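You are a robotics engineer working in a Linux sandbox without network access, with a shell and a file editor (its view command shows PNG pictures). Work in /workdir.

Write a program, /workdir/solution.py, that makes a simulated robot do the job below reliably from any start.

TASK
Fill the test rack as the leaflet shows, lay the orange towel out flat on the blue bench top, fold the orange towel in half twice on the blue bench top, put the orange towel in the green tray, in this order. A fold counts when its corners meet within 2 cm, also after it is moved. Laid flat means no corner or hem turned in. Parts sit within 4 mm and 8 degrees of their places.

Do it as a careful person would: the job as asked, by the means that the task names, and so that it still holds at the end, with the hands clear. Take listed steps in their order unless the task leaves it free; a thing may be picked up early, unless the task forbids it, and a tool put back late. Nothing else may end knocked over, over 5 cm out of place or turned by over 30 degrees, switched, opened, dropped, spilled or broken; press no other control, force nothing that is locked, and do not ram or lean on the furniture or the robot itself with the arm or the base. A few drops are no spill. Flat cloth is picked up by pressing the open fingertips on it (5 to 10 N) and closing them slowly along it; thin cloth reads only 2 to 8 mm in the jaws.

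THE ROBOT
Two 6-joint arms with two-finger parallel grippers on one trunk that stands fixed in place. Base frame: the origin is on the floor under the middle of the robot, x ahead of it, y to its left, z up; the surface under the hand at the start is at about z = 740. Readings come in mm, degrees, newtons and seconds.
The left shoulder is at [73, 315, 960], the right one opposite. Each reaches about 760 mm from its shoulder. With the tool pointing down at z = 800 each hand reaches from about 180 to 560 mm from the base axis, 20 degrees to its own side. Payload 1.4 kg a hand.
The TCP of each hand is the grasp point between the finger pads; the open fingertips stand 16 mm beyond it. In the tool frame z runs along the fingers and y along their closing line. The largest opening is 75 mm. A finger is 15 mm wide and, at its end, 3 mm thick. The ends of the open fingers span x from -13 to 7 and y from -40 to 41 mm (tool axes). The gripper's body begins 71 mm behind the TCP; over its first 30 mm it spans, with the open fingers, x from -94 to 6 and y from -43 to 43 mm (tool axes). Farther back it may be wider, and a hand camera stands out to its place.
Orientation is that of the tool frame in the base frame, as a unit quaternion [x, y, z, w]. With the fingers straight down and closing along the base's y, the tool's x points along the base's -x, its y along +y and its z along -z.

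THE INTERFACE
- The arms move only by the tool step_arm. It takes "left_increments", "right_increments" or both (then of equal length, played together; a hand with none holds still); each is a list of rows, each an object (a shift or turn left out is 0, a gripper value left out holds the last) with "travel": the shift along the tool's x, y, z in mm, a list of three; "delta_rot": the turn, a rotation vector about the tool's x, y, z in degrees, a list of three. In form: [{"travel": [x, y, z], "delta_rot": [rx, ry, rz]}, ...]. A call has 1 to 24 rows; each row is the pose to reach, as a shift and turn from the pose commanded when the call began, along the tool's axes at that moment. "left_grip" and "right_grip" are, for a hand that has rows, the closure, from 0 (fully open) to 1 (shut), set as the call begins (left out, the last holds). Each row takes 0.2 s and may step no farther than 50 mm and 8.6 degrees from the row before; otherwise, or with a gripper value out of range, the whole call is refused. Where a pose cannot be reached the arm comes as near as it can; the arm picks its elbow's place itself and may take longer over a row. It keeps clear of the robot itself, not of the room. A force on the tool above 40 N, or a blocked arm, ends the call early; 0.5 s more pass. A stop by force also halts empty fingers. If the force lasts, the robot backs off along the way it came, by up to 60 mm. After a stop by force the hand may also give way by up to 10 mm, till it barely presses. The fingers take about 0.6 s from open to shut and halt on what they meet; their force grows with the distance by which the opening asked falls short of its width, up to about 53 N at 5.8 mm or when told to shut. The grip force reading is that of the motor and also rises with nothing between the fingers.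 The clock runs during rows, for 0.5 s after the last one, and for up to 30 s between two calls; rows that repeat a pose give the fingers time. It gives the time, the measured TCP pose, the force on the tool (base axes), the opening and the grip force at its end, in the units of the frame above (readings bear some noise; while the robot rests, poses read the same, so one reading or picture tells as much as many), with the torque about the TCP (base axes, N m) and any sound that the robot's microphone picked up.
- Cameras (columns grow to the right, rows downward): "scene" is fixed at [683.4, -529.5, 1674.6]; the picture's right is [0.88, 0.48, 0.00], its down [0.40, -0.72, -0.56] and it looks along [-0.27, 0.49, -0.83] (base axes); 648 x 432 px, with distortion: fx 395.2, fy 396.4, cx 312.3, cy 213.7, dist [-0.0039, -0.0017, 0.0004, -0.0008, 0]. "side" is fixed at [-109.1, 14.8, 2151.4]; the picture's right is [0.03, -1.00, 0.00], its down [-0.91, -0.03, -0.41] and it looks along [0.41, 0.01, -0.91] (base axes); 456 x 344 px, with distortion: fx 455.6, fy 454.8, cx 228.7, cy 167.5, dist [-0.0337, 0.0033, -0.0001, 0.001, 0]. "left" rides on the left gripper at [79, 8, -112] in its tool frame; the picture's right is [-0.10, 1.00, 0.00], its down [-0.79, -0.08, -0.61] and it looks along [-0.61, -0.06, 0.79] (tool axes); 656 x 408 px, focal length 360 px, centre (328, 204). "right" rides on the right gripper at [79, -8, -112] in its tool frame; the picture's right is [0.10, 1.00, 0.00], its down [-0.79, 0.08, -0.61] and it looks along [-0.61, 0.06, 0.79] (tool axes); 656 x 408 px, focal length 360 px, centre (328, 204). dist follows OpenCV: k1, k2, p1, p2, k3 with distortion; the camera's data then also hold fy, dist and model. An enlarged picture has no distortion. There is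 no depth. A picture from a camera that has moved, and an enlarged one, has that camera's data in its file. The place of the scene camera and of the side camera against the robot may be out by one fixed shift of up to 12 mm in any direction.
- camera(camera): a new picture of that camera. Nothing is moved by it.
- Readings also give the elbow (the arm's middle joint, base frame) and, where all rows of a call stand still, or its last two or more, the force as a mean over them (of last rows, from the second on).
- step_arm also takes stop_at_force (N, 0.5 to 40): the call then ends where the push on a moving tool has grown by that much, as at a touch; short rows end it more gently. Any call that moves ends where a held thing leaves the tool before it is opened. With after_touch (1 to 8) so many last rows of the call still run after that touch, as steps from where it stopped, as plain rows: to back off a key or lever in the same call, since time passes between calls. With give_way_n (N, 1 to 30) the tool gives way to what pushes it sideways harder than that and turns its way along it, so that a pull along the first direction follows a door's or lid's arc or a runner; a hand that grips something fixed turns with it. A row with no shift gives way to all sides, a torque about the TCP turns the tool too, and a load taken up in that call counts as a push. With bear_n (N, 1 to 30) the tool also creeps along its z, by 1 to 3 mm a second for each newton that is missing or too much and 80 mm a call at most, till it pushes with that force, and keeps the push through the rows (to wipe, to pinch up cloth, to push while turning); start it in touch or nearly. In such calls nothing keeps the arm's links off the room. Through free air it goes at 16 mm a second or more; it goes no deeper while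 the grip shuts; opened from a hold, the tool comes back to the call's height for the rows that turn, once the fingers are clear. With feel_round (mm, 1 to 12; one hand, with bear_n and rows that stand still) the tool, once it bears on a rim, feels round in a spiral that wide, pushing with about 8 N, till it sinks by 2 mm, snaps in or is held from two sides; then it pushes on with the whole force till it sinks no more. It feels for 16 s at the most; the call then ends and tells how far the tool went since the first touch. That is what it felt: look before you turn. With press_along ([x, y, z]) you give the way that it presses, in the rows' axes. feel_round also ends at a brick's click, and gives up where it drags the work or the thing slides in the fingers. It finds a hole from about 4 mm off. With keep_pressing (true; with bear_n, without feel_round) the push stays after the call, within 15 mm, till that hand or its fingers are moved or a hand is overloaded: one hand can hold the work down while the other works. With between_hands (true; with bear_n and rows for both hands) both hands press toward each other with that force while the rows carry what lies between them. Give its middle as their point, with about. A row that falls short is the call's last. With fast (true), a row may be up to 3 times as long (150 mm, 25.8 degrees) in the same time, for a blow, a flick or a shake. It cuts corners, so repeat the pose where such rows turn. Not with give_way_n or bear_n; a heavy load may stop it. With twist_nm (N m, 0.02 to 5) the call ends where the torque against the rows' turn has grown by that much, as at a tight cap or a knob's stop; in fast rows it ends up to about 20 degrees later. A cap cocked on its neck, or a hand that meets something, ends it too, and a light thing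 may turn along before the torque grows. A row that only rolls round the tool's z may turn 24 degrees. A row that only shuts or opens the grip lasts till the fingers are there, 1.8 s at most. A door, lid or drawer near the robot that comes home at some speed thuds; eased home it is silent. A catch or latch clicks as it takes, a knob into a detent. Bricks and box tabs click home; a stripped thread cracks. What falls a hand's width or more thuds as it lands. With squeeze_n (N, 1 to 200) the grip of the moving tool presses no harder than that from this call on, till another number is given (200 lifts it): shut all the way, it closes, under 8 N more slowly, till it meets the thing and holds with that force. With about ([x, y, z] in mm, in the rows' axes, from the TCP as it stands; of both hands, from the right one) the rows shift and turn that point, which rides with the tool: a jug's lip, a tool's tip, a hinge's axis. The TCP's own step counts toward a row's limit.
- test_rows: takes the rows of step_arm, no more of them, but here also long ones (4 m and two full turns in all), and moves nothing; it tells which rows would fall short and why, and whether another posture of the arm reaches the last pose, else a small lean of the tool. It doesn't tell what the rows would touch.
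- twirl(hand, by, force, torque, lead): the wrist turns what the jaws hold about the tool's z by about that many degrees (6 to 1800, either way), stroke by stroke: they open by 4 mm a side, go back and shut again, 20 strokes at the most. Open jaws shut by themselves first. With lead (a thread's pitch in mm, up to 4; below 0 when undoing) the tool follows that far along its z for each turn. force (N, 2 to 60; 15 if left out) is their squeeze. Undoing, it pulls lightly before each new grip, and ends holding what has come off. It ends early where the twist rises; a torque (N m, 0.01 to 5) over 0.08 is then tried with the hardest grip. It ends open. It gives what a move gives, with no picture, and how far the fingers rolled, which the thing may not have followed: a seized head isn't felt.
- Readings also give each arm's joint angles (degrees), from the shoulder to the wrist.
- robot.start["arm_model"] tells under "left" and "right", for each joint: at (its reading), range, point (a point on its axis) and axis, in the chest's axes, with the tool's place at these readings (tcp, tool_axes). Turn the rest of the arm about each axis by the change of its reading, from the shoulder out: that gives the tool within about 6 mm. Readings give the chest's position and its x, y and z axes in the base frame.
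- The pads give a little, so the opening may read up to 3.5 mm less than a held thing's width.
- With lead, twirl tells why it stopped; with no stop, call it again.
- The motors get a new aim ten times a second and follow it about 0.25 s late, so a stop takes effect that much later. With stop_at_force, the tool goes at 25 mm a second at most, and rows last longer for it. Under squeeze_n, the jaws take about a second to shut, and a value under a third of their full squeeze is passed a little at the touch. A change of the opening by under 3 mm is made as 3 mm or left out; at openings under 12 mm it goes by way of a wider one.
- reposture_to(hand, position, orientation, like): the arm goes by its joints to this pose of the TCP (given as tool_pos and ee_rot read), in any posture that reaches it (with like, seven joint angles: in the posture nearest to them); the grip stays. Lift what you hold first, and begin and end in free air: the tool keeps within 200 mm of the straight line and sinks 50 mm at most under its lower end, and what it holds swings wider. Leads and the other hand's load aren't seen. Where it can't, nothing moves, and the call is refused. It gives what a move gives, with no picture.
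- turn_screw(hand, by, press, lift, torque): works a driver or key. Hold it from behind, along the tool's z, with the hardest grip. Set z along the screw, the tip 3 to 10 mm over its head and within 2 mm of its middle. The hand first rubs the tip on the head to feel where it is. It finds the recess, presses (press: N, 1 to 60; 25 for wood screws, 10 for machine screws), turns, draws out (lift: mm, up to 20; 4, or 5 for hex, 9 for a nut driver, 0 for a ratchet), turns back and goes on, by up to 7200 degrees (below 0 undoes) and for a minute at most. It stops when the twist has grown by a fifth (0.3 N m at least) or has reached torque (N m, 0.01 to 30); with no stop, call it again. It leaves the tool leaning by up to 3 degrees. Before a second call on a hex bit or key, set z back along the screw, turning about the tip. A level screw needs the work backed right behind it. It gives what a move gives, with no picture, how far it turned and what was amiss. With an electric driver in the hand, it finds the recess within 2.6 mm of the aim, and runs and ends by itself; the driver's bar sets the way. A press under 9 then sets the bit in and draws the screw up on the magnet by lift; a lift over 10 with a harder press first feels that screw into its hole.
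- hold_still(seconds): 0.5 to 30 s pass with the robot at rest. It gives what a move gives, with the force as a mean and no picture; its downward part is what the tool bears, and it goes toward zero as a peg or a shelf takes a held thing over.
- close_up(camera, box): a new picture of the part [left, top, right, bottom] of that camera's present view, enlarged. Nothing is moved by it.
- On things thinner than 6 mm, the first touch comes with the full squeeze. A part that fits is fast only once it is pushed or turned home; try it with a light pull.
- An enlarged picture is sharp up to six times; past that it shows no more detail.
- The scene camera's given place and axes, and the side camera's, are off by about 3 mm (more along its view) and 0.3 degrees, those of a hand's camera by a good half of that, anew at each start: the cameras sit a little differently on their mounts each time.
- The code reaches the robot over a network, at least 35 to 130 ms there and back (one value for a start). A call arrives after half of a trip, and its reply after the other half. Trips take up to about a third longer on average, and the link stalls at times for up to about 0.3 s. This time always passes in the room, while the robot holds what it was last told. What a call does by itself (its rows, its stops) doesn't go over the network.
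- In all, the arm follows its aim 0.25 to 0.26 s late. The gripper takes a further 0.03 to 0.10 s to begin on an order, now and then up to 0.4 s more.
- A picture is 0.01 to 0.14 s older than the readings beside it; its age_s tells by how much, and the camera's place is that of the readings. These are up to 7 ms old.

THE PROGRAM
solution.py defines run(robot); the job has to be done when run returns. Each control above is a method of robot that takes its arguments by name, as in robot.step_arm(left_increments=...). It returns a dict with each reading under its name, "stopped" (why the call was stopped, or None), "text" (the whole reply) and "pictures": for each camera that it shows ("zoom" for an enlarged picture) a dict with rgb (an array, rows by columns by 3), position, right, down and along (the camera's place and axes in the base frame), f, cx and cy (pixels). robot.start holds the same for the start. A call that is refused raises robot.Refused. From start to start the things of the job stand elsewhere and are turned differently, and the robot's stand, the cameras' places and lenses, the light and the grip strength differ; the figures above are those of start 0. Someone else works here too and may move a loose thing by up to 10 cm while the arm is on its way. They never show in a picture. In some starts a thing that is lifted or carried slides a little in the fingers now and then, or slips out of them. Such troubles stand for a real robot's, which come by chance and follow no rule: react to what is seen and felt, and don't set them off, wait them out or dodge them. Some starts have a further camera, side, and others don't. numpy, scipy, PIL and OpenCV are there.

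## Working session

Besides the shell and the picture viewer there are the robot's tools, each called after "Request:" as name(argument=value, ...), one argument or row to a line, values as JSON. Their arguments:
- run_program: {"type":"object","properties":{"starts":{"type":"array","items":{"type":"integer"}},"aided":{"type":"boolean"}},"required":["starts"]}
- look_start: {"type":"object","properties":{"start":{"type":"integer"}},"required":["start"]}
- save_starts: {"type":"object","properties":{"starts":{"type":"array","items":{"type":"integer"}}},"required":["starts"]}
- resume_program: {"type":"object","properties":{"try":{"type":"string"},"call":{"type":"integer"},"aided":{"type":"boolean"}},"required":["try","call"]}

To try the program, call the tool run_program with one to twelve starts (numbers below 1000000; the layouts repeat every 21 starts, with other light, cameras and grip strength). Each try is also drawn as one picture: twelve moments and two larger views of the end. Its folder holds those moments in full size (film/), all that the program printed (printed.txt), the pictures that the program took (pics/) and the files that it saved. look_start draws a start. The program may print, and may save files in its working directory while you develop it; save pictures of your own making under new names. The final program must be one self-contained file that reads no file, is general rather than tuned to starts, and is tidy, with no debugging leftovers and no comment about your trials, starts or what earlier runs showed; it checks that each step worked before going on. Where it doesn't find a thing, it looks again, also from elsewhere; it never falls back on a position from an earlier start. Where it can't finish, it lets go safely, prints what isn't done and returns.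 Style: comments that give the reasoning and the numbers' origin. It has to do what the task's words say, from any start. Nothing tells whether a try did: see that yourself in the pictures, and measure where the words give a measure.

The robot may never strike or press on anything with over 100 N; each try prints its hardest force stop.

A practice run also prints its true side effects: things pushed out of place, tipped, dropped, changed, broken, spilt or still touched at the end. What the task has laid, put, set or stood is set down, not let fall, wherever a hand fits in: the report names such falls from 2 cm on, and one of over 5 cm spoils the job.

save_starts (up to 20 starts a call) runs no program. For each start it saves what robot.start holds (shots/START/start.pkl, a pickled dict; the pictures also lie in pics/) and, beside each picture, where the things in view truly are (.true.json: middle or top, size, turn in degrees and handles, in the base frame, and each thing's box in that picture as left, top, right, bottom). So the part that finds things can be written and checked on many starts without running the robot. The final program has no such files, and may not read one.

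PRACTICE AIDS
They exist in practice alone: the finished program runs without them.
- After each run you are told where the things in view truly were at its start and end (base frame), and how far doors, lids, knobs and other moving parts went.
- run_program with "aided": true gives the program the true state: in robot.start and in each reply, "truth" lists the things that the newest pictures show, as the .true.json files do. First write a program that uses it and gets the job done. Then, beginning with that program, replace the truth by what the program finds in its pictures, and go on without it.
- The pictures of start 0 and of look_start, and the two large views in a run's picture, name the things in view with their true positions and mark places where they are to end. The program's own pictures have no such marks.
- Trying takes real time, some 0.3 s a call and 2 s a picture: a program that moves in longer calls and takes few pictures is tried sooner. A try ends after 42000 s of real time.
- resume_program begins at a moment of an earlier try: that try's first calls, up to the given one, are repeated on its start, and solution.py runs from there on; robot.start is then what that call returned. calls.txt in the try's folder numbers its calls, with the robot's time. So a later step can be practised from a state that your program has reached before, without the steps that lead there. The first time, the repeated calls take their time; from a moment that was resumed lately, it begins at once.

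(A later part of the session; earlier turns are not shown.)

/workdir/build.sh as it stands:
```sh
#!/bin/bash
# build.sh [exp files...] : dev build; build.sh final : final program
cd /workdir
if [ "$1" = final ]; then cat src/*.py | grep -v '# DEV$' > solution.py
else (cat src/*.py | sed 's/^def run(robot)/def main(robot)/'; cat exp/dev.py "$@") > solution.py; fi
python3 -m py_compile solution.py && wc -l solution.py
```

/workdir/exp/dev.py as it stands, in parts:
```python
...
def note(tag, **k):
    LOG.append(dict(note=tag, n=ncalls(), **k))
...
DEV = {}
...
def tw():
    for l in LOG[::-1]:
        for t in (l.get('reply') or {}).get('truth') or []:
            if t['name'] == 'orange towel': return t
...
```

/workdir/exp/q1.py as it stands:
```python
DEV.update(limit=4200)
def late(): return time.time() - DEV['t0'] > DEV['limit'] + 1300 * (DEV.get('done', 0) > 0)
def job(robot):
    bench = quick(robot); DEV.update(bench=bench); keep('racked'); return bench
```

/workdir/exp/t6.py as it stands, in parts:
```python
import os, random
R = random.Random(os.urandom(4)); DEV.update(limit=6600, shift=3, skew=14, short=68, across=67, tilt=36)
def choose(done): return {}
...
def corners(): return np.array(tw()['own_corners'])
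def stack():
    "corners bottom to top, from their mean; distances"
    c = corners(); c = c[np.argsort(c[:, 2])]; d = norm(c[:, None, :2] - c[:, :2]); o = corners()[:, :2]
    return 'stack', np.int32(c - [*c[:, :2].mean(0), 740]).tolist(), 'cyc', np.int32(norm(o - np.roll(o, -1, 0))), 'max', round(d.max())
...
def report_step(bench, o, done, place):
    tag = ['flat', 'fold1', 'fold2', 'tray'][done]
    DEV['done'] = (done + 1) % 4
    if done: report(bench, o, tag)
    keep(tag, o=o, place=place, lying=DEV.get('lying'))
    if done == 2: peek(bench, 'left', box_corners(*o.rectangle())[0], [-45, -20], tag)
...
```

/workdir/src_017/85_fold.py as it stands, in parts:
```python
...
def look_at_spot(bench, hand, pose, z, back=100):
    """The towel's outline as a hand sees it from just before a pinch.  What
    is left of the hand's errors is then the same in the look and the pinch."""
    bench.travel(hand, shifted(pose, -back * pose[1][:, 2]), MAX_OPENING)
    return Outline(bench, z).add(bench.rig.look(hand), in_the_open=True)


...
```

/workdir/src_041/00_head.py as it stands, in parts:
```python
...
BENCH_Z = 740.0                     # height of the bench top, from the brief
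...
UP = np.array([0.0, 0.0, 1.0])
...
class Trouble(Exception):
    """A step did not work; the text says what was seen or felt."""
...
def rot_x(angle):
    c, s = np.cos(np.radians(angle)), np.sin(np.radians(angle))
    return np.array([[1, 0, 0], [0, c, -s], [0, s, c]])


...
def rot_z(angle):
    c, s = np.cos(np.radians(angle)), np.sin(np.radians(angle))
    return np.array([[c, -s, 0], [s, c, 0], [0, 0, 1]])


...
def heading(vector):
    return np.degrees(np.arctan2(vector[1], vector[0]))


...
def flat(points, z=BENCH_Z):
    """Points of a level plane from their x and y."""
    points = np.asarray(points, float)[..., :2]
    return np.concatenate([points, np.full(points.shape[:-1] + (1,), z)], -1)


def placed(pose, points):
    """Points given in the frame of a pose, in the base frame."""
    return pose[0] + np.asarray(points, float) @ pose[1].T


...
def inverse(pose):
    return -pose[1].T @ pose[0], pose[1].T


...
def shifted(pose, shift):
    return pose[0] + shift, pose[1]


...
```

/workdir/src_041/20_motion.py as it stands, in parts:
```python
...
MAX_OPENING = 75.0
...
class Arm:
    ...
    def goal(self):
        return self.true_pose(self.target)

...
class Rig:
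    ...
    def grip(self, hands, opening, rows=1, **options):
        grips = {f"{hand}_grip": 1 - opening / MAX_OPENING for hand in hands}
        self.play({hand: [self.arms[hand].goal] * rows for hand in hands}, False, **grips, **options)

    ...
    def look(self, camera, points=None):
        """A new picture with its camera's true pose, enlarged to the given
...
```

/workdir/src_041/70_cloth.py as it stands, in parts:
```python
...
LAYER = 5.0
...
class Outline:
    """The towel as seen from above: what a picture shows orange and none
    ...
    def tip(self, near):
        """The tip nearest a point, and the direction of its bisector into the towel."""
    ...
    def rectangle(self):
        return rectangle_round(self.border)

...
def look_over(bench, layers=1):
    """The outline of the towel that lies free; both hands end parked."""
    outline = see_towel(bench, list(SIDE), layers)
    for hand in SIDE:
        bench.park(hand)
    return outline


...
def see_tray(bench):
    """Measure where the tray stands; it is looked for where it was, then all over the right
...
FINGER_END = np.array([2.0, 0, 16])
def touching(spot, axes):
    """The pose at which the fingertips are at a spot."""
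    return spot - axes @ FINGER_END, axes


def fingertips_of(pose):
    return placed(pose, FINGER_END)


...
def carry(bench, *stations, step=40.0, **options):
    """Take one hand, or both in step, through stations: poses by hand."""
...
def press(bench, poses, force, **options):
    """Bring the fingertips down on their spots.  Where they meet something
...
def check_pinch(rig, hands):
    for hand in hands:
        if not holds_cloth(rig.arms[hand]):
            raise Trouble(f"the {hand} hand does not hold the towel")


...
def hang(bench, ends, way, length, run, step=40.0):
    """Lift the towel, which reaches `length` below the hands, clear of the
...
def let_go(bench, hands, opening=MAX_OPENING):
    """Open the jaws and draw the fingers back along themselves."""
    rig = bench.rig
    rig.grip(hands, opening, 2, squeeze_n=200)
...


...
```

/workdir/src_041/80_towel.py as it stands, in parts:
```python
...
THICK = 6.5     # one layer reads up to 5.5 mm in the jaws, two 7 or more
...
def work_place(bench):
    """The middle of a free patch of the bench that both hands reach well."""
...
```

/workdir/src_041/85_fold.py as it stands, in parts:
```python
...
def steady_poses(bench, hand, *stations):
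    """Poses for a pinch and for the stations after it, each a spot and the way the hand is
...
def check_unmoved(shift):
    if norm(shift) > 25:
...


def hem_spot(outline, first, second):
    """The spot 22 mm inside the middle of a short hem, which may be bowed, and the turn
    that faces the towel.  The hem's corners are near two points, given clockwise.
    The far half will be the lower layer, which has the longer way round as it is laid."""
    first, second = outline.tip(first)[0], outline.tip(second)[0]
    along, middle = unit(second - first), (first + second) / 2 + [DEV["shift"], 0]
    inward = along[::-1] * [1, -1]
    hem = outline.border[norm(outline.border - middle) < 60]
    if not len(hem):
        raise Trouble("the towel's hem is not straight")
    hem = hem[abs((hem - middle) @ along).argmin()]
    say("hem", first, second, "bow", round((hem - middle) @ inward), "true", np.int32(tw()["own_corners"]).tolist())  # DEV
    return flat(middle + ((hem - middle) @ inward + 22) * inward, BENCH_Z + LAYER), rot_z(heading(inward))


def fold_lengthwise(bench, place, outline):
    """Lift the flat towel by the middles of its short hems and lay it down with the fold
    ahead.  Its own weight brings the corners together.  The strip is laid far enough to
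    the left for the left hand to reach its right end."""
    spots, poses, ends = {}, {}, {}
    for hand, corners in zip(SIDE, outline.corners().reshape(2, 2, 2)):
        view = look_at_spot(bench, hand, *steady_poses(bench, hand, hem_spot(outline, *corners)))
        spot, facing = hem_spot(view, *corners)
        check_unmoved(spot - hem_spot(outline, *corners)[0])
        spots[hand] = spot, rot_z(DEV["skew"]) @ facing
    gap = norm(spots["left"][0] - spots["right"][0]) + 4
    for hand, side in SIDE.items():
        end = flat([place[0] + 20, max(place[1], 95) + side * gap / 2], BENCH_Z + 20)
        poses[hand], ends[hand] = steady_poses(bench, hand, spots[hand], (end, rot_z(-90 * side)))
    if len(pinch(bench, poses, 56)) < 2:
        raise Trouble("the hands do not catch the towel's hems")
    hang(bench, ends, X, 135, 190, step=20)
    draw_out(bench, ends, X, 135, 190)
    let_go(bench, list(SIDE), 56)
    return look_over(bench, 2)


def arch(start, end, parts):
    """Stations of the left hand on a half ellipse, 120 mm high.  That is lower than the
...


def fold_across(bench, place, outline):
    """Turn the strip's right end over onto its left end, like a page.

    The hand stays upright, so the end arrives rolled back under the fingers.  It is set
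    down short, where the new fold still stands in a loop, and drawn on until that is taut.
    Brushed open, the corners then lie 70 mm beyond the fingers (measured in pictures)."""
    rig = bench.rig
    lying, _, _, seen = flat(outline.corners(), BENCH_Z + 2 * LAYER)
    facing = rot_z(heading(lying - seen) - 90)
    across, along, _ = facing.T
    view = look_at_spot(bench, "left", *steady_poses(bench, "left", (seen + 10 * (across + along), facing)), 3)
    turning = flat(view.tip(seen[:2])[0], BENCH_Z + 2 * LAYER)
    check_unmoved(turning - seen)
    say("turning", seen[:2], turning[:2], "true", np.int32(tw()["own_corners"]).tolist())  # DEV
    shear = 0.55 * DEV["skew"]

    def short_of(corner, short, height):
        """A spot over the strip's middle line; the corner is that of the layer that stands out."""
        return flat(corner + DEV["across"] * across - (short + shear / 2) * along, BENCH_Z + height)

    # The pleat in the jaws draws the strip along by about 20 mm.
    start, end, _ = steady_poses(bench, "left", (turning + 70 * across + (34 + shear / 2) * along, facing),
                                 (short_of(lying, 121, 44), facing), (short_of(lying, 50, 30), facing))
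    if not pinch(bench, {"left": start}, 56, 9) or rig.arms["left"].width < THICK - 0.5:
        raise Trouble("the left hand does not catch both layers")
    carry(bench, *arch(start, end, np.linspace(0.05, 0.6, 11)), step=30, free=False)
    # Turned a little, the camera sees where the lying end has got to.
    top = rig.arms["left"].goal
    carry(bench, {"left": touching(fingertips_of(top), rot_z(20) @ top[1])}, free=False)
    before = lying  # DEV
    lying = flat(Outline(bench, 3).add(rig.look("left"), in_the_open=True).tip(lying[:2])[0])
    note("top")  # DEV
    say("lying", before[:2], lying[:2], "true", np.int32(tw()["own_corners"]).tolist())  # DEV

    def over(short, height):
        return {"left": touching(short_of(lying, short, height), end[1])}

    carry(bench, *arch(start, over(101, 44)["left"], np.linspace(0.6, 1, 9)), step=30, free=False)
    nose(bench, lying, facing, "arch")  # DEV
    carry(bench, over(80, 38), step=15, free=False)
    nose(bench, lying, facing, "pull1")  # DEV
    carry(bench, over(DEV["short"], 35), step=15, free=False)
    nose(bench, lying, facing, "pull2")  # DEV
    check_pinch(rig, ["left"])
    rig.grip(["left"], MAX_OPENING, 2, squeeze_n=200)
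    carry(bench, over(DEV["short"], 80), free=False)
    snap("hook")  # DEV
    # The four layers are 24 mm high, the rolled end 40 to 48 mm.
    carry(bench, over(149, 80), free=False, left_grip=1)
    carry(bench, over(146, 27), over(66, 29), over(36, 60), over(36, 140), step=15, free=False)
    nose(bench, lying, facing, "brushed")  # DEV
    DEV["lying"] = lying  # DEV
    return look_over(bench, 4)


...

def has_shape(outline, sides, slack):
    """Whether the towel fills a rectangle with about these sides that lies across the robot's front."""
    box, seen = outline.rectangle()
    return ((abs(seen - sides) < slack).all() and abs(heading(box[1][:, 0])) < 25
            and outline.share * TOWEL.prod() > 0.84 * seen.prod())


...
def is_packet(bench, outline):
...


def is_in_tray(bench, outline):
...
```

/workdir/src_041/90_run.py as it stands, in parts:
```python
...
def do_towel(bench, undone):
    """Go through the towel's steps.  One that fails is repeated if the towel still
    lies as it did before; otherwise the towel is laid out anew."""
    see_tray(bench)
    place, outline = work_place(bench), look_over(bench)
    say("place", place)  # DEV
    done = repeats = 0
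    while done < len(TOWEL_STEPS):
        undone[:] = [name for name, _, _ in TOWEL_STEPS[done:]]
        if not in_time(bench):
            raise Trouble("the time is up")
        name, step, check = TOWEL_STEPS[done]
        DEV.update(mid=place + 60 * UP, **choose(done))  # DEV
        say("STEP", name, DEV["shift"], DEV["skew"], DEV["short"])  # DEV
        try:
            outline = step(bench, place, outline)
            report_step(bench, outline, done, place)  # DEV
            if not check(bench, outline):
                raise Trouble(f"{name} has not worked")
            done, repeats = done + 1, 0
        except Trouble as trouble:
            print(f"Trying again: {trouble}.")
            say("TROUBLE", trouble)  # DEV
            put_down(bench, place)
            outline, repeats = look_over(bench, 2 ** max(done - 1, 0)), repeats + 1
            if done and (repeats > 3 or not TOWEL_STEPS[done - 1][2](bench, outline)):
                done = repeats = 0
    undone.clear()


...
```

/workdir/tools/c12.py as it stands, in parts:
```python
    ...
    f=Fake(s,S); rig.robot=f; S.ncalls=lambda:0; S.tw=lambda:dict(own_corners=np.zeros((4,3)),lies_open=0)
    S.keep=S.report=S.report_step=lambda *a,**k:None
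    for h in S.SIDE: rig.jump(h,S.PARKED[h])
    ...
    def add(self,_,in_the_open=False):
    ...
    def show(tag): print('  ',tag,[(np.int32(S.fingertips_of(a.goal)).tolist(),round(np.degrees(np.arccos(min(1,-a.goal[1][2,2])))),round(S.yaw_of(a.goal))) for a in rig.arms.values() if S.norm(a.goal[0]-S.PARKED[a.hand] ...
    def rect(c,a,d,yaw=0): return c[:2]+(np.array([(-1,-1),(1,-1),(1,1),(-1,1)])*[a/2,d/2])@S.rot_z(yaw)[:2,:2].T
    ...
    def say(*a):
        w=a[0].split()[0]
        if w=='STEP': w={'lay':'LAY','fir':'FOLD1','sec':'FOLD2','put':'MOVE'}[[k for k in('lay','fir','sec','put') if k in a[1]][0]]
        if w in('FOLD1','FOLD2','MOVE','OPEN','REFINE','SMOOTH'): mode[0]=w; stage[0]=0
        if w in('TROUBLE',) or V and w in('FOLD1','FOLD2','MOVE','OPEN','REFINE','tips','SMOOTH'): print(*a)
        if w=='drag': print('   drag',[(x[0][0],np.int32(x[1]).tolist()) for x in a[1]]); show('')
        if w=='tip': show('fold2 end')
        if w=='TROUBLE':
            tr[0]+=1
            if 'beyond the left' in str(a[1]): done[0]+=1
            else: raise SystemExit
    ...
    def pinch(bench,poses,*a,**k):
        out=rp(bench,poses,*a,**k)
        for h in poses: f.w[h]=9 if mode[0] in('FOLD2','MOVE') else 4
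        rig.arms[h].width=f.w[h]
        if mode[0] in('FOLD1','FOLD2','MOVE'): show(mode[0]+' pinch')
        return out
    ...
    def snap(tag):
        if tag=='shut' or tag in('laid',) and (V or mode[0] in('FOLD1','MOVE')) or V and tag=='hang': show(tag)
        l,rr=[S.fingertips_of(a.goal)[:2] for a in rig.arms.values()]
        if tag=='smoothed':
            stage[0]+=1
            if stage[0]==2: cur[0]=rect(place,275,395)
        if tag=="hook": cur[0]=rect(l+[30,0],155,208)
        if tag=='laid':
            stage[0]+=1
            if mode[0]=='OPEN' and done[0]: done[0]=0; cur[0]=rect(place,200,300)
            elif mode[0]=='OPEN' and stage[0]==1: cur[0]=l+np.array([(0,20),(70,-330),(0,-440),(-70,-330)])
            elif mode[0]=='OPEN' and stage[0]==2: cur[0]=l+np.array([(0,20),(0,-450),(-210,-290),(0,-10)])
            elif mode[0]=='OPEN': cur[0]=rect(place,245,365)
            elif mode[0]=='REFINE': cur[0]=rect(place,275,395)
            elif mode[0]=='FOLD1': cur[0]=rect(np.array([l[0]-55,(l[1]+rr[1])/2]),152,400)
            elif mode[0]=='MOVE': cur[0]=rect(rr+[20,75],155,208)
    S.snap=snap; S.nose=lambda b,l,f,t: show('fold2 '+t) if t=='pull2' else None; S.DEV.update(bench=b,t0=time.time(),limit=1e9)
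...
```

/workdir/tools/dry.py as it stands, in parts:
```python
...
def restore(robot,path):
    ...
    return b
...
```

```bash
cd /workdir; cp -r src src_043; python - <<'EOF'
s=open('src/85_fold.py').read()
a=s.index('def fold_across'); b=s.index('def has_shape')
new='''def fold_across(bench, place, outline):
    """Turn the strip's right end over onto its left end, like a page.

    The hand stays upright, so the end arrives rolled back under the fingers.  It is set
    down short, where the new fold still stands in a loop, and drawn on until that is taut.
    Brushed open, the corners then lie 77 mm beyond the fingers (measured in pictures)."""
    rig = bench.rig
    ends = flat(outline.corners()[[0, 3]], BENCH_Z + 2 * LAYER)
    facing = rot_z(heading(ends[0] - ends[1]) - 90)
    across, along, _ = facing.T
    for corner, side in zip(ends, (1, -1)):
        view = look_at_spot(bench, "left", *steady_poses(bench, "left", (corner + 10 * (across - side * along), facing)), 3)
        check_unmoved(view.tip(corner[:2])[0] - corner[:2])
        say("corner", corner[:2], view.tip(corner[:2])[0], "true", np.int32(tw()["own_corners"]).tolist())  # DEV
        corner[:2] = view.tip(corner[:2])[0]
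    lying, turning = ends

    def short_of(corner, short, height, inset=70):
        """A spot over the strip, on its middle line unless another inset is given."""
        return flat(corner + inset * across - short * along, BENCH_Z + height)

    # The pleat in the jaws draws the strip along by about 25 mm.
    start, end, _ = steady_poses(bench, "left", (short_of(turning, -33, 2 * LAYER), facing),
                                 (short_of(lying, 135, 44), facing), (short_of(lying, 60, 30), facing))
    if not pinch(bench, {"left": start}, 56, 9) or rig.arms["left"].width < THICK - 1:
        raise Trouble("the left hand does not catch both layers")
    carry(bench, *arch(start, end, np.linspace(0.05, 0.6, 11)), step=30, free=False)
    # Turned a little, the camera sees how far the lying end's hem has come.
    top = rig.arms["left"].goal
    carry(bench, {"left": touching(fingertips_of(top), rot_z(20) @ top[1])}, free=False)
    drawn = (flat(Outline(bench, 3).add(rig.look("left"), in_the_open=True).tip(lying[:2])[0]) - lying) @ along
    note("top")  # DEV
    lying = lying + np.clip(drawn, -35, -15) * along
    say("lying", round(drawn), lying[:2], "true", np.int32(tw()["own_corners"]).tolist())  # DEV

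    def over(short, height, inset=70):
        return {"left": touching(short_of(lying, short, height, inset), end[1])}

    carry(bench, *arch(start, over(110, 44)["left"], np.linspace(0.6, 1, 9)), step=30, free=False)
    carry(bench, over(89, 38), over(77, 35), step=15, free=False)
    check_pinch(rig, ["left"])
    rig.grip(["left"], MAX_OPENING, 2, squeeze_n=200)
    carry(bench, over(77, 80), free=False)
    snap("hook")  # DEV
    # The four layers are 24 mm high, the rolled end 40 to 48 mm.  A corner may need a stroke of its own.
    for inset in (70, 30):
        carry(bench, over(155, 80, inset), free=False, left_grip=1)
        carry(bench, over(152, 22, inset), over(60, 24, inset), over(30, 80, inset), step=15, free=False)
        say("brushed", *stack())  # DEV
    DEV["lying"] = lying  # DEV
    return look_over(bench, 4)


# Opening and tilt of the right hand as one finger pins the packet, 21 mm up, while the
# other slides along the bench and under the fold; last, the jaws shut on the four layers.
SCOOP = (60, 20), (48, 26), (38, 34), (29, 46), (8, 46)
# The fingertips' way in the tray's frame, and the hand's tilt: up, over the
# rim, on until the packet's tail has dropped in, and down with the fold.
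INTO_TRAY = (190, 45, 0), (140, 62, 0), (60, 62, 0), (-10, 50, 0), (-82, 36, 0), (-72, 28, 46)


def move_packet(bench, place, outline):
    """Take the packet by its second fold and draw it over the rim into the tray.

    A plain pinch would draw the layers over one another, and so would letting them hang.
    So the hand scoops, and then stands upright: the lowest layer, outermost in the bend,
    is then the only taut one, and the others ride on it."""
    if not see_tray(bench):
        raise Trouble("the tray is not to be seen")
    rig, tray, box = bench.rig, bench.tray[0], outline.rectangle()[0]

    def stations(view):
        local = placed(inverse(box), flat(view.border))
        pin = placed(box, [0, local[abs(local[:, 0]) < 12, 1].min(initial=0) + 38, 21])
        turns = [box[1] @ rot_x(tilt) for _, tilt in SCOOP]
        return [(pin - opening / 2 * turned[:, 1], turned) for (opening, _), turned in zip(SCOOP, turns)]

    seen = stations(look_at_spot(bench, "right", *steady_poses(bench, "right", stations(outline)[0]), 2))
    check_unmoved((seen[0][0] - stations(outline)[0][0]) / 2)     # from afar, the high fold seems farther out
    say("pin", stations(outline)[0][0], seen[0][0], "in tray frame", placed(inverse(tray), seen[-1][0]))  # DEV
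    way = [(placed(tray, [0, y, z]), tray[1] @ rot_x(tilt)) for y, z, tilt in INTO_TRAY]
    poses = steady_poses(bench, "right", *seen, way[-1])
    scoop, upright = poses[:len(SCOOP)], way[-1][1].T @ poses[-1][1]
    press(bench, {"right": scoop[0]}, 4, right_grip=1 - SCOOP[0][0] / MAX_OPENING)
    # The sliding finger would jam if it still bore on the bench when it lies flatter.
    sunk = rig.arms["right"].goal[0] - scoop[0][0]
    for pose, (opening, _), part in zip(scoop[1:], SCOOP[1:], (0.9, 0.7, 0.4)):
        carry(bench, {"right": shifted(pose, part * sunk)}, free=False, right_grip=1 - opening / MAX_OPENING)
        say("tips", [np.int32(placed(rig.arms["right"].pose, FINGER_END + [0, s * opening / 2, 0]) - flat(seen[-1][0])).tolist() for s in (-1, 1)], rig.arms["right"].force)  # DEV
    snap("scooped")  # DEV
    carry(bench, {"right": scoop[-1]}, free=False, right_grip=1, squeeze_n=45)
    rig.grip(["right"], 0, 3)
    snap("shut")  # DEV
    check_pinch(rig, ["right"])
    DEV["mid"] = tray[0] + [0, 100, 60]  # DEV
    way = [(flat(seen[-1][0], BENCH_Z + 34) + 6 * box[1][:, 1], box[1])] + way
    way = [{"right": touching(spot, turned @ upright)} for spot, turned in way]
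    carry(bench, *way[:2], step=25, free=False)
    snap("drawn")  # DEV
    carry(bench, *way[2:4], step=25, free=False)
    snap("rim")  # DEV
    carry(bench, *way[4:], step=25, free=False)
    snap("laid")  # DEV
    let_go(bench, ["right"], 45)
    see_tray(bench)
    return look_over(bench, 6)


'''
s=s[:a]+new+s[b:]
s=s.replace('[DEV["shift"], 0]','[3, 0]').replace('rot_z(DEV["skew"])','rot_z(14)')
open('src/85_fold.py','w').write(s)
s=open('src/90_run.py').read()
s=s.replace('name, DEV["shift"], DEV["skew"], DEV["short"])','name)')
open('src/90_run.py','w').write(s)
s=open('tools/c12.py').read()
s=s.replace("if w=='tip': show('fold2 end')","if w=='pin': print('  pin',np.int32(a[-1]))")
s=s.replace("if tag=='shut' or","if tag in('shut','drawn','rim') or").replace("S.keep=S.report=","S.stack=lambda:[]; S.keep=S.report=")
s=s.replace("cur[0]=rect(l+[30,0],155,208)","cur[0]=rect(l+[5,-25],155,208)").replace("rect(rr+[20,75],155,208)","rect(rr+[0,72],155,208)")
s=s.replace("        if mode[0] in('FOLD1','FOLD2','MOVE'): show(mode[0]+' pinch')","        if mode[0]=='FOLD2': cur[0]=cur[0]-[0,26]\n        if V and mode[0] in('FOLD1','FOLD2','MOVE'): show(mode[0]+' pinch')")
open('tools/c12.py','w').write(s)
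EOF
grep -n "def snap" -A14 src/*.py exp/*.py | head -40 | cut -c1-220; ./build.sh exp/t6.py; cd tools; timeout 560 python c12.py 1 3 4 5 6 7 8 9 10 11 12 13 | cut -c1-150
```

```text
exp/dev.py:35:def snap(tag, cam=None):
exp/dev.py-36-    rig = DEV.get('rig')
exp/dev.py-37-    if rig is None: return
exp/dev.py-38-    for cam in ([cam] if cam else list(rig.fixed)[:DEV.get('cams', 1)]):
exp/dev.py-39-        c = DEV.get('mid', np.array([450, 150, 800.]))
exp/dev.py-40-        rig.look(cam, c + np.array([(x, y, z) for x in (-220, 220) for y in (-280, 280) for z in (-60, 200 if tag == 'hang' else 0)])); note('snap-' + tag)
exp/dev.py-41-    t = tw()
exp/dev.py-42-    say('snap', tag, np.int32(t['own_corners']).tolist(), t['lies_open'], 'w', [a.width for a in rig.arms.values()], 'wall', int(time.time() - DEV['t0']))
exp/dev.py-43-def tw():
exp/dev.py-44-    for l in LOG[::-1]:
exp/dev.py-45-        for t in (l.get('reply') or {}).get('truth') or []:
exp/dev.py-46-            if t['name'] == 'orange towel': return t
exp/dev.py-47-def clear(bench):
exp/dev.py-48-    rig = bench.rig; h = 'left'
exp/dev.py-49-    items = {tuple(t['centre']): t for t in LOG[0]['reply']['truth'] if t['name'].startswith('sample') or 'bottle' in t['name']}
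2600 solution.py
== 1 [510.  25. 740.] [ 629.3 -350.1  740. ] leaflet [764.6  21.  740. ]
   drag [('l', [37, 31]), ('r', [37, -32])]
    [([651, 221, 670], 24, -11), ([652, -172, 671], 32, 16)] 283 [-62, -61] 156
   drag [('l', [-30, 31]), ('r', [-30, -32])]
    [([372, 220, 713], 0, -18), ([373, -173, 710], 0, 25)] 237 [-17, -19] 174
   laid [([530, 273, 759], 0, -90), ([530, -83, 760], 0, 90)] 118 [30, 30] 222
  pin [-155  445   18]
   shut [([473, 95, 758], 55, 0)] 334 [145, 24] 317
   drawn [([629, -160, 784], 34, 0)] 503 [145, 52] 324
   rim [([629, -290, 801], 34, 0)] 520 [145, 28] 327
   laid [([629, -422, 768], 55, 0)] 530 [145, 12] 332
  DONE 343
== 3 [395.  75. 740.] [ 479.  -301.3  740. ] leaflet [647.6 -38.5 740. ]
   drag [('l', [38, 32]), ('r', [38, -32])]
    [([536, 271, 698], 0, -8), ([537, -122, 688], 8, 25)] 255 [-31, -42] 142
   drag [('l', [-31, 32]), ('r', [-31, -32])]
    [([257, 270, 724], 10, -15), ([258, -123, 721], 10, 42)] 208 [-8, -11] 160
   laid [([415, 273, 760], 0, -90), ([415, -82, 760], 0, 90)] 118 [30, 30] 208
  pin [-120  396   18]
   shut [([359, 95, 758], 46, 0)] 315 [147, 26] 305
   drawn [([479, -111, 785], 2, 0)] 465 [147, 55] 312
   rim [([479, -241, 802], 2, 0)] 517 [147, 61] 314
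   laid [([479, -373, 767], 46, 0)] 529 [147, 16] 319
  DONE 330
== 4 [465.  75. 740.] [ 581.4 -302.   740. ] leaflet [713.2 -17.2 740. ]
   drag [('l', [38, 32]), ('r', [38, -32])]
    [([606, 271, 683], 16, -7), ([607, -122, 673], 24, 22)] 276 [-48, -58] 142
   drag [('l', [-31, 32]), ('r', [-31, -32])]
    [([327, 270, 722], 0, -12), ([328, -123, 711], 0, 35)] 235 [-8, -18] 161
   laid [([484, 273, 760], 0, -90), ([484, -83, 760], 0, 90)] 118 [30, 30] 206
  pin [-153  397   18]
   shut [([427, 95, 758], 50, 0)] 321 [147, 25] 299
   drawn [([581, -111, 784], 22, 0)] 485 [147, 53] 306
   rim [([581, -242, 801], 22, 0)] 518 [147, 58] 309
   laid [([581, -373, 767], 50, 0)] 528 [147, 14] 314
  DONE 323
== 5 [415.  25. 740.] [ 527.8 -349.7  740. ] leaflet [711.9   0.7 740. ]
   drag [('l', [38, 32]), ('r', [38, -32])]
    [([556, 221, 692], 8, -14), ([557, -172, 688], 8, 19)] 257 [-38, -42] 151
   drag [('l', [-31, 32]), ('r', [-31, -32])]
    [([277, 220, 724], 0, -24), ([278, -173, 723], 0, 32)] 223 [-6, -7] 170
   laid [([435, 273, 760], 0, -90), ([434, -83, 760], 0, 90)] 118 [30, 30] 218
  pin [-147  444   18]
   shut [([379, 95, 758], 49, 0)] 297 [147, 25] 311
   drawn [([527, -159, 784], 20, 0)] 503 [147, 53] 318
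   rim [([527, -289, 802], 20, 0)] 520 [147, 60] 321
   laid [([527, -421, 767], 49, 0)] 531 [147, 14] 326
  DONE 335
== 6 [465.  25. 740.] [ 579.7 -350.8  740. ] leaflet [741.9 -40.1 740. ]
   drag [('l', [38, 32]), ('r', [38, -32])]
    [([606, 221, 681], 16, -12), ([607, -172, 677], 24, 17)] 274 [-50, -54] 147
   drag [('l', [-31, 32]), ('r', [-31, -32])]
    [([327, 220, 720], 0, -20), ([328, -173, 716], 0, 28)] 232 [-10, -14] 165
   laid [([484, 273, 759], 0, -90), ([485, -83, 760], 0, 90)] 118 [30, 30] 215
  pin [-151  446   18]
   shut [([427, 95, 758], 52, 0)] 313 [147, 24] 308
   drawn [([579, -160, 785], 28, 0)] 503 [147, 53] 315
   rim [([579, -290, 801], 28, 0)] 520 [147, 43] 318
   laid [([579, -422, 768], 52, 0)] 530 [147, 13] 323
  DONE 332
== 7 [460.  75. 740.] [ 581.5 -301.9  740. ] leaflet [740.1  -8.8 740. ]
   drag [('l', [37, 31]), ('r', [37, -32])]
    [([601, 271, 681], 16, -7), ([602, -122, 674], 24, 23)] 276 [-50, -58] 141
   drag [('l', [-30, 31]), ('r', [-30, -32])]
    [([322, 270, 721], 0, -12), ([323, -123, 712], 0, 35)] 234 [-8, -17] 160
   laid [([479, 273, 760], 0, -90), ([479, -83, 759], 0, 90)] 118 [30, 30] 205
  pin [-157  397   18]
   shut [([424, 95, 758], 51, 0)] 316 [147, 25] 298
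   drawn [([581, -111, 785], 24, 0)] 485 [147, 53] 304
   rim [([581, -241, 802], 24, 0)] 518 [147, 53] 307
   laid [([581, -373, 767], 51, 0)] 529 [147, 14] 312
  DONE 321
== 8 [465.  75. 740.] [ 582.  -299.4  740. ] leaflet [740.1  24.  740. ]
   drag [('l', [38, 32]), ('r', [38, -32])]
    [([606, 271, 682], 16, -7), ([607, -122, 673], 24, 22)] 276 [-49, -58] 141
   drag [('l', [-31, 32]), ('r', [-31, -32])]
    [([327, 270, 721], 0, -12), ([328, -123, 711], 0, 35)] 235 [-9, -18] 160
   laid [([485, 273, 760], 0, -90), ([485, -82, 759], 0, 90)] 118 [30, 30] 205
  pin [-153  394   18]
   shut [([429, 95, 758], 50, 0)] 322 [147, 25] 298
   drawn [([582, -109, 785], 22, 0)] 484 [147, 53] 305
   rim [([582, -239, 801], 22, 0)] 517 [147, 58] 308
   laid [([581, -371, 767], 50, 0)] 528 [147, 14] 313
  DONE 322
== 9 [465.  75. 740.] [ 582.1 -301.2  740. ] leaflet [738.9   3.9 740. ]
   drag [('l', [38, 32]), ('r', [38, -32])]
    [([606, 271, 684], 24, -7), ([607, -122, 673], 24, 22)] 277 [-48, -58] 140
   drag [('l', [-31, 32]), ('r', [-31, -32])]
    [([327, 270, 721], 0, -12), ([328, -123, 711], 0, 35)] 235 [-8, -18] 158
   laid [([485, 273, 760], 0, -90), ([485, -82, 760], 0, 90)] 118 [30, 30] 203
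  pin [-153  396   18]
   shut [([428, 95, 758], 51, 0)] 319 [147, 25] 296
   drawn [([582, -111, 784], 24, 0)] 485 [147, 53] 302
   rim [([582, -241, 802], 24, 0)] 518 [147, 53] 305
   laid [([582, -373, 768], 51, 0)] 529 [147, 14] 310
  DONE 319
== 10 [395.  75. 740.] [ 480.1 -300.4  740. ] leaflet [645.2  77.7 740. ]
   drag [('l', [38, 32]), ('r', [38, -32])]
    [([536, 271, 698], 0, -8), ([537, -122, 689], 14, 25)] 260 [-31, -42] 141
   drag [('l', [-31, 32]), ('r', [-31, -32])]
    [([257, 270, 724], 10, -15), ([258, -123, 721], 10, 52)] 199 [-8, -11] 160
   laid [([415, 272, 760], 0, -90), ([414, -83, 759], 0, 90)] 118 [30, 30] 205
  pin [-121  395   18]
   shut [([359, 95, 758], 46, 0)] 315 [142, 26] 298
   drawn [([480, -110, 784], 2, 0)] 465 [142, 55] 304
   rim [([480, -240, 801], 2, 0)] 517 [142, 61] 307
   laid [([480, -372, 768], 46, 0)] 529 [142, 16] 312
  DONE 322
== 11 [420.  25. 740.] [ 530.  -350.6  740. ] leaflet [684.9 -40.  740. ]
   drag [('l', [37, 31]), ('r', [37, -32])]
    [([561, 221, 690], 8, -13), ([562, -172, 687], 10, 19)] 258 [-40, -43] 143
   drag [('l', [-30, 31]), ('r', [-30, -32])]
    [([282, 220, 724], 0, -24), ([283, -173, 723], 0, 32)] 224 [-6, -7] 162
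   laid [([440, 273, 760], 0, -90), ([439, -83, 760], 0, 90)] 118 [30, 30] 210
  pin [-147  445   18]
   shut [([382, 95, 758], 49, 0)] 302 [147, 25] 307
   drawn [([530, -160, 785], 18, 0)] 503 [147, 53] 314
   rim [([530, -290, 802], 18, 0)] 520 [147, 60] 317
   laid [([530, -422, 767], 49, 0)] 531 [147, 15] 322
  DONE 331
== 12 [460.  75. 740.] [ 578.2 -300.5  740. ] leaflet [733.3  51.6 740. ]
   drag [('l', [37, 31]), ('r', [37, -32])]
    [([601, 271, 683], 16, -7), ([602, -122, 674], 24, 23)] 276 [-48, -57] 142
   drag [('l', [-30, 31]), ('r', [-30, -32])]
    [([322, 270, 722], 0, -12), ([323, -123, 713], 0, 35)] 234 [-8, -17] 160
   laid [([479, 273, 760], 0, -90), ([480, -83, 759], 0, 90)] 118 [30, 30] 205
  pin [-154  395   18]
   shut [([423, 95, 758], 49, 0)] 322 [147, 25] 298
   drawn [([578, -110, 784], 20, 0)] 484 [147, 53] 305
   rim [([578, -240, 802], 20, 0)] 517 [147, 60] 308
   laid [([578, -372, 767], 49, 0)] 528 [147, 14] 313
  DONE 322
== 13 [395. 225. 740.] [ 428.5 -149.7  740. ] leaflet [616.3  72.8 740. ]
   drag [('l', [38, 32]), ('r', [38, -32])]
    [([536, 421, 697], 8, 12), ([537, 27, 669], 24, 39)] 278 [-33, -62] 147
   drag [('l', [-31, 32]), ('r', [-31, -32])]
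    [([257, 420, 724], 10, 21), ([258, 26, 701], 0, 67)] 216 [-8, -29] 165
   laid [([415, 403, 760], 0, -90), ([415, 47, 760], 0, 90)] 118 [30, 30] 215
  pin [-68 374  18]
   shut [([360, 225, 758], 46, 0)] 226 [147, 26] 308
   drawn [([428, 40, 785], 0, 0)] 321 [147, 55] 314
   rim [([428, -89, 802], 0, 0)] 419 [147, 61] 317
   laid [([428, -221, 768], 46, 0)] 523 [147, 16] 322
  DONE 332
```

```bash
cd /workdir; python - <<'EOF'
s=open('src/85_fold.py').read()
s=s.replace('''# The fingertips' way in the tray's frame, and the hand's tilt: up, over the
# rim, on until the packet's tail has dropped in, and down with the fold.
INTO_TRAY = (190, 45, 0),''','''# The fingertips' way in the tray's frame, and the hand's tilt: in line early, so that the packet
# trails straight; over the rim; on until its tail has dropped in; and down with the fold.
INTO_TRAY = (295, 34, 0), (195, 38, 0),''')
s=s.replace('''    carry(bench, *way[:2], step=25, free=False)
    snap("drawn")  # DEV
    carry(bench, *way[2:4], step=25, free=False)
    snap("rim")  # DEV
    carry(bench, *way[4:], step=25, free=False)
''','''    carry(bench, way[0], step=25, free=False)
    say("upright", np.int32(np.degrees(np.arcsin(rig.arms["right"].goal[1][:2, 2]))), np.int32(np.degrees(np.arcsin(way[0]["right"][1][:2, 2]))))  # DEV
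    carry(bench, *way[1:3], step=25, free=False)
    snap("drawn")  # DEV
    carry(bench, *way[3:5], step=25, free=False)
    snap("rim")  # DEV
    carry(bench, *way[5:], step=25, free=False)
''')
open('src/85_fold.py','w').write(s)
s=open('tools/c12.py').read()
s=s.replace("if w=='pin': print('  pin',np.int32(a[-1]))","if w=='upright': print('  ',*a)")
open('tools/c12.py','w').write(s)
EOF
./build.sh exp/t6.py; cd tools; timeout 560 python c12.py 1 3 4 5 6 13 | grep -E "==|upright|DONE|TROU" | cut -c1-150; cat ../exp/dev.py | sed -n 1,34p | cut -c1-200; sed -n 47,100p ../exp/dev.py | cut -c1-200
```

```text
2602 solution.py
== 1 [510.  25. 740.] [ 629.3 -350.1  740. ] leaflet [764.6  21.  740. ]
   upright [34  0] [34  0]
  DONE 344
== 3 [395.  75. 740.] [ 479.  -301.3  740. ] leaflet [647.6 -38.5 740. ]
   upright [1 0] [2 0]
  DONE 332
== 4 [465.  75. 740.] [ 581.4 -302.   740. ] leaflet [713.2 -17.2 740. ]
   upright [22  0] [22  0]
  DONE 324
== 5 [415.  25. 740.] [ 527.8 -349.7  740. ] leaflet [711.9   0.7 740. ]
   upright [20  0] [20  0]
  DONE 336
== 6 [465.  25. 740.] [ 579.7 -350.8  740. ] leaflet [741.9 -40.1 740. ]
   upright [27  0] [28  0]
  DONE 333
== 13 [395. 225. 740.] [ 428.5 -149.7  740. ] leaflet [616.3  72.8 740. ]
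   upright [10 19] [0 0]
  DONE 334


# ---- dev only
import pickle, time, traceback
np.set_printoptions(precision=1, suppress=True, linewidth=200)
LOG = []
class Logged:
    def __init__(s, robot):
        s.r = robot; s.start = robot.start; s.Refused = robot.Refused; s.t0 = time.time()
        LOG.append(dict(call='start', args={}, reply=dict(robot.start)))
    def __getattr__(s, name):
        def f(**k):
            try: r = getattr(s.r, name)(**k)
            except s.r.Refused as e:
                LOG.append(dict(call=name, args=k, refused=str(e))); raise
            q = dict(r)
            if q.get('pictures'): q['pictures'] = {c: dict(p, rgb=cv2.imencode('.jpg', p['rgb'], [cv2.IMWRITE_JPEG_QUALITY, 96, cv2.IMWRITE_JPEG_SAMPLING_FACTOR, cv2.IMWRITE_JPEG_SAMPLING_FACTOR_444])
            LOG.append(dict(call=name, args=k, reply=q)); return r
        return f
def ncalls(): return sum(1 for l in LOG if 'reply' in l) - 1
def note(tag, **k):
    LOG.append(dict(note=tag, n=ncalls(), **k))
def say(*a):
    t = [l['reply']['time'] for l in LOG if 'reply' in l and 'time' in l['reply']][-1]
    with open('say.txt', 'a') as f: print(f'[{ncalls()} {t:.0f}s]', *a, file=f)
def truth(name):
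    return [t for t in LOG[0]['reply']['truth'] if name in t['name']]
def run(robot):
    try: main(Logged(robot))
    except Exception:
        say(traceback.format_exc()[-900:]); print(traceback.format_exc().splitlines()[-1][:150])
    finally:
        pickle.dump(LOG, open('log.pkl', 'wb'))
DEV = {}
def clear(bench):
    rig = bench.rig; h = 'left'
    items = {tuple(t['centre']): t for t in LOG[0]['reply']['truth'] if t['name'].startswith('sample') or 'bottle' in t['name']}
    b = truth('blue bench')[0]['top']; bench.park('right')
    for c, t in sorted(items.items(), key=lambda a: -a[0][1]):
        c = np.array(c); yaw = heading(c - shoulder(h))
        if 'vial' in t['name']: yaw = yaw + wrap(t['yaw'] - yaw, 90)
        if c[1] > b[1] + 500: continue
        try:
            if c[0] < 300: yaw += 90 if yaw < 0 else -90
            g = leaning(bench, h, (at_height(c, 780), tool_axes(yaw))); up = shifted(g, 100 * UP)
            bench.travel(h, up, 52); carry(bench, {h: g}, step=45); rig.grip([h], 0, 1)
            d = np.array([max(b[0] - 420, 130), max(b[1] + 500, 600), 900.]) if b[0] > 540 else np.array([200, b[1] + 700, 900.])
            carry(bench, {h: up}, step=45); bench.travel(h, (d, tool_axes(70))); rig.grip([h], 50, 1)
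        except Trouble as t:
            say('clear', c, t); rig.jump(h, PARKED[h]); rig.grip([h], 50, 1)
def quick(robot):
    bench = Bench(Rig(robot)); DEV.update(rig=bench.rig, t0=time.time())
    bench.get_ready(); say("rack", bench.rack[0], *[arm.errors for arm in bench.rig.arms.values()])
    bench.survey('left', lambda: True); bench.items = []; bench.place_leaflet()
    bench.racked = {hole: Item(kind, (flat(hole, -22), np.eye(3))) for kind, hole in STEPS}
    clear(bench); bench.park('left')
    return bench

class Saver(pickle.Pickler):
    def persistent_id(s, o): return o.__name__ if isinstance(o, type) and globals().get(o.__name__) is o else None
class Loader(pickle.Unpickler):
    def persistent_load(s, n): return globals()[n]
def keep(tag, **k):
    "checkpoint for resume_program"
    b = DEV['bench']; r = b.rig.robot; b.rig.robot = None
    try:
        with open(f'cp{ncalls() + DEV.get("base", 0)}.pkl', 'wb') as f: Saver(f).dump(dict(bench=b, tints=BENCH_TINTS, tag=tag, **k))
        say('CHECKPOINT', tag)
    except Exception as e: say('no checkpoint', e)
    b.rig.robot = r
def restore(robot, path):
    c = Loader(open(path, 'rb')).load(); b = c['bench']; b.rig.robot = robot; BENCH_TINTS.update(c['tints'])
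    DEV.update(rig=b.rig, t0=time.time(), bench=b, cp=c); return b
```

```bash
cd /workdir; cat > exp/x14.py <<'EOF'
def main(robot):
    bench = restore(robot, '/workdir/runs/017_start115/cp175.pkl'); DEV['base'] = 175
    place = work_place(bench); o = look_over(bench, 2); DEV['mid'] = place + 60 * UP
    o = fold_across(bench, place, o); report_step(bench, o, 2, place); say(is_packet(bench, o))
    o = move_packet(bench, place, o); report_step(bench, o, 3, place); say(is_in_tray(bench, o))
EOF
./build.sh exp/t6.py exp/x14.py
```

```text
2607 solution.py
```

Request:
resume_program(
  try="017_start115",
  call=175,
  aided=true,
)

```text
start 115: the program ran to its end; ended at 494 s after 69 calls; force stops 0; side effects: kit acidity on the floor; kit vial on the floor; kit ammonia on the floor; kit nitrite on the floor; kit vial on the floor; kit cup on the floor; picture: runs/044_start115/film.png
truly, at the start (base frame, mm): acidity test bottle middle [225.0, 126.0, 776.0], turned -117.0 degrees; sample vial middle [259.0, 460.0, 770.0], turned 159.0 degrees; ammonia test bottle middle [340.0, 409.0, 776.0], turned -32.0 degrees; sample vial middle [253.0, 317.0, 770.0], turned 8.0 degrees; nitrite test bottle middle [441.0, 515.0, 776.0], turned 59.0 degrees; sample vial middle [461.0, 207.0, 770.0], turned 161.0 degrees; sample cup middle [351.0, 296.0, 765.0], turned 107.0 degrees; orange towel middle [511.0, 342.0, 761.0], its own corners [[515.0, 373.0, 743.0], [585.0, 258.0, 743.0], [536.0, 230.0, 759.0], [428.0, 428.0, 743.0]], 29% lying open; blue bench top top [565.0, 40.0, 740.0], turned -90.0 degrees; green tray top [480.0, -300.0, 744.0], turned -90.0 degrees; test rack middle [295.0, -280.0, 754.0], turned -90.0 degrees; towel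 tray middle [480.0, -300.0, 755.0], turned -90.0 degrees
truly, at the end (base frame, mm): sample vial middle [256.0, 318.0, 750.0], turned 23.0 degrees; orange towel middle [474.0, -309.0, 756.0], its own corners [[405.0, -214.0, 747.0], [411.0, -232.0, 766.0], [408.0, -216.0, 759.0], [400.0, -212.0, 752.0]], 27% lying open; blue bench top top [565.0, 40.0, 740.0], turned -90.0 degrees; green tray top [480.0, -300.0, 744.0], turned -90.0 degrees; test rack middle [295.0, -280.0, 754.0], turned -90.0 degrees; towel tray middle [480.0, -300.0, 755.0], turned -90.0 degrees
```

```bash
cd /workdir; cat runs/044_start115/say.txt | cut -c1-220
```

```text
[9 376s] corner [312.  291.6] [310.  289.3] true [[320, 292, 743], [309, -104, 743], [296, -103, 747], [312, 292, 748]]
[11 379s] corner [ 295.5 -100.5] [ 293.5 -102.5] true [[320, 292, 743], [309, -104, 743], [296, -103, 747], [312, 292, 748]]
[12 383s]   press [('left', 14.4, 20, array([-0.8,  1.1,  7. ]))]
[13 384s]   press [('left', 19.4, 20, array([-2.3,  1.6,  9.4]))]
[14 388s]   closed [('left', 8.6, 41.9)]
[18 395s] lying -13 [309.4 274.3] true [[312, 276, 743], [330, 39, 861], [337, 24, 893], [304, 275, 748]]
[23 404s] snap hook [[308, 277, 743], [311, 257, 761], [308, 278, 755], [299, 276, 748]] 0.27 w [74.5, 56.3] wall 256
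[25 411s] brushed stack [[1, 5, 3], [-7, 3, 8], [1, 5, 15], [3, -14, 22]] cyc [20 20  9  9] max 21
[27 418s] brushed stack [[1, 5, 3], [-7, 4, 8], [1, 5, 15], [4, -14, 22]] cyc [19 19  9  9] max 22
[34 429s] snap fold2 [[308, 278, 743], [311, 259, 762], [308, 278, 755], [299, 277, 748]] 0.27 w [75.1, 56.3] wall 326
[34 429s] RECT fold2 [368.  178.1] -1 [149.7 215.7] area 0.272 open 0.27 stack [[1, 5, 3], [-7, 4, 8], [1, 5, 15], [4, -14, 22]] cyc [19 19  9  9] max 22
[34 429s] CHECKPOINT fold2
[38 441s] True
[40 446s] tray [ 477.3 -338.1  740. ] -89.14490258693695 [171.4 193.8]
[42 449s] tray [ 477. -302.  740.] 0.0 [191. 245.]
[44 453s] pin [365.5  81.8 750.7] [365.9  99.5 750.7] in tray frame [-110.4  426.9   18.1]
[45 456s]   press [('right', 11.5, 9, array([ 1.8, -1.9,  9. ]))]
[46 458s] tips [[-2, -47, 4], [0, -3, 24]] [4.2 2.8 4.9]
[47 460s] tips [[3, -34, 5], [5, -2, 26]] [4.8 0.9 3.8]
[48 461s] tips [[6, -22, 3], [7, -2, 24]] [ 1.1 -2.9  6.3]
[49 461s] snap scooped [[307, 277, 743], [310, 257, 762], [307, 277, 755], [299, 275, 748]] 0.26 w [75.1, 28.1] wall 425
[52 464s] snap shut [[308, 287, 743], [311, 268, 762], [308, 287, 755], [299, 286, 748]] 0.25 w [75.1, 11.0] wall 452
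[53 469s] upright [4 3] [1 0]
[55 473s] snap drawn [[399, 57, 743], [404, 37, 761], [400, 57, 755], [391, 55, 748]] 0.25 w [75.1, 8.8] wall 542
[57 476s] snap rim [[407, -77, 743], [410, -99, 762], [407, -81, 755], [399, -79, 748]] 0.23 w [75.1, 8.8] wall 577
[59 481s] snap laid [[405, -214, 747], [411, -232, 766], [408, -216, 759], [400, -212, 752]] 0.25 w [75.1, 8.5] wall 642
[63 488s] tray [ 481. -300.  740.] 0.0 [195. 245.]
[69 494s] snap tray [[405, -214, 747], [411, -232, 766], [408, -216, 759], [400, -212, 752]] 0.27 w [75.1, 75.1] wall 686
[69 494s] RECT tray [ 476.  -309.6] 3 [157.8 221.4] area 0.289 open 0.27 stack [[-1, 4, 7], [-6, 6, 12], [2, 2, 19], [5, -13, 26]] cyc [18 16  8  5] max 23
[69 494s] CHECKPOINT tray
[69 494s] True
```

```bash
cd /workdir; python - <<'EOF'
s=open('src/85_fold.py').read()
old=s[s.index("    # Turned a little, the camera"):s.index("    carry(bench, *arch(start, over(110")]
new='''    # Turned a little, the camera sees where the lying end has got to.  If its
    # corner is out of the picture, the tip that shows is a point of the same hem.
    top = rig.arms["left"].goal
    carry(bench, {"left": touching(fingertips_of(top), rot_z(20) @ top[1])}, free=False)
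    drawn = (flat(Outline(bench, 3).add(rig.look("left"), in_the_open=True).tip(lying[:2])[0]) - lying) @ facing
    note("top")  # DEV
    lying = lying + facing @ np.clip(drawn, [-12, -40, 0], [-2, -5, 0])
    say("lying", drawn[:2], lying[:2], "true", np.int32(tw()["own_corners"]).tolist())  # DEV

    def over(short, height, inset=73):
        return {"left": touching(short_of(lying, short, height, inset), end[1])}

'''
s=s.replace(old,new).replace("for inset in (70, 30):","for inset in (73, 33):")
open('src/85_fold.py','w').write(s)
EOF
sed -i 's/, shift=3, skew=14, short=68, across=67, tilt=36//' exp/t6.py
./build.sh exp/t6.py exp/q1.py; grep -c 'DEV\["\(shift\|skew\|short\|across\|tilt\)' solution.py; cd tools; python c12.py 5 | tail -2; python dry.py 115 2>&1 | tail -3 | cut -c1-200; cp -r ../src ../src_045
```

```text
2607 solution.py
0
   laid [([527, -421, 767], 49, 0)] 531 [147, 14] 327
  DONE 336
sol.Trouble: the right hand's camera does not make out the rack

 41.99999999999999
```

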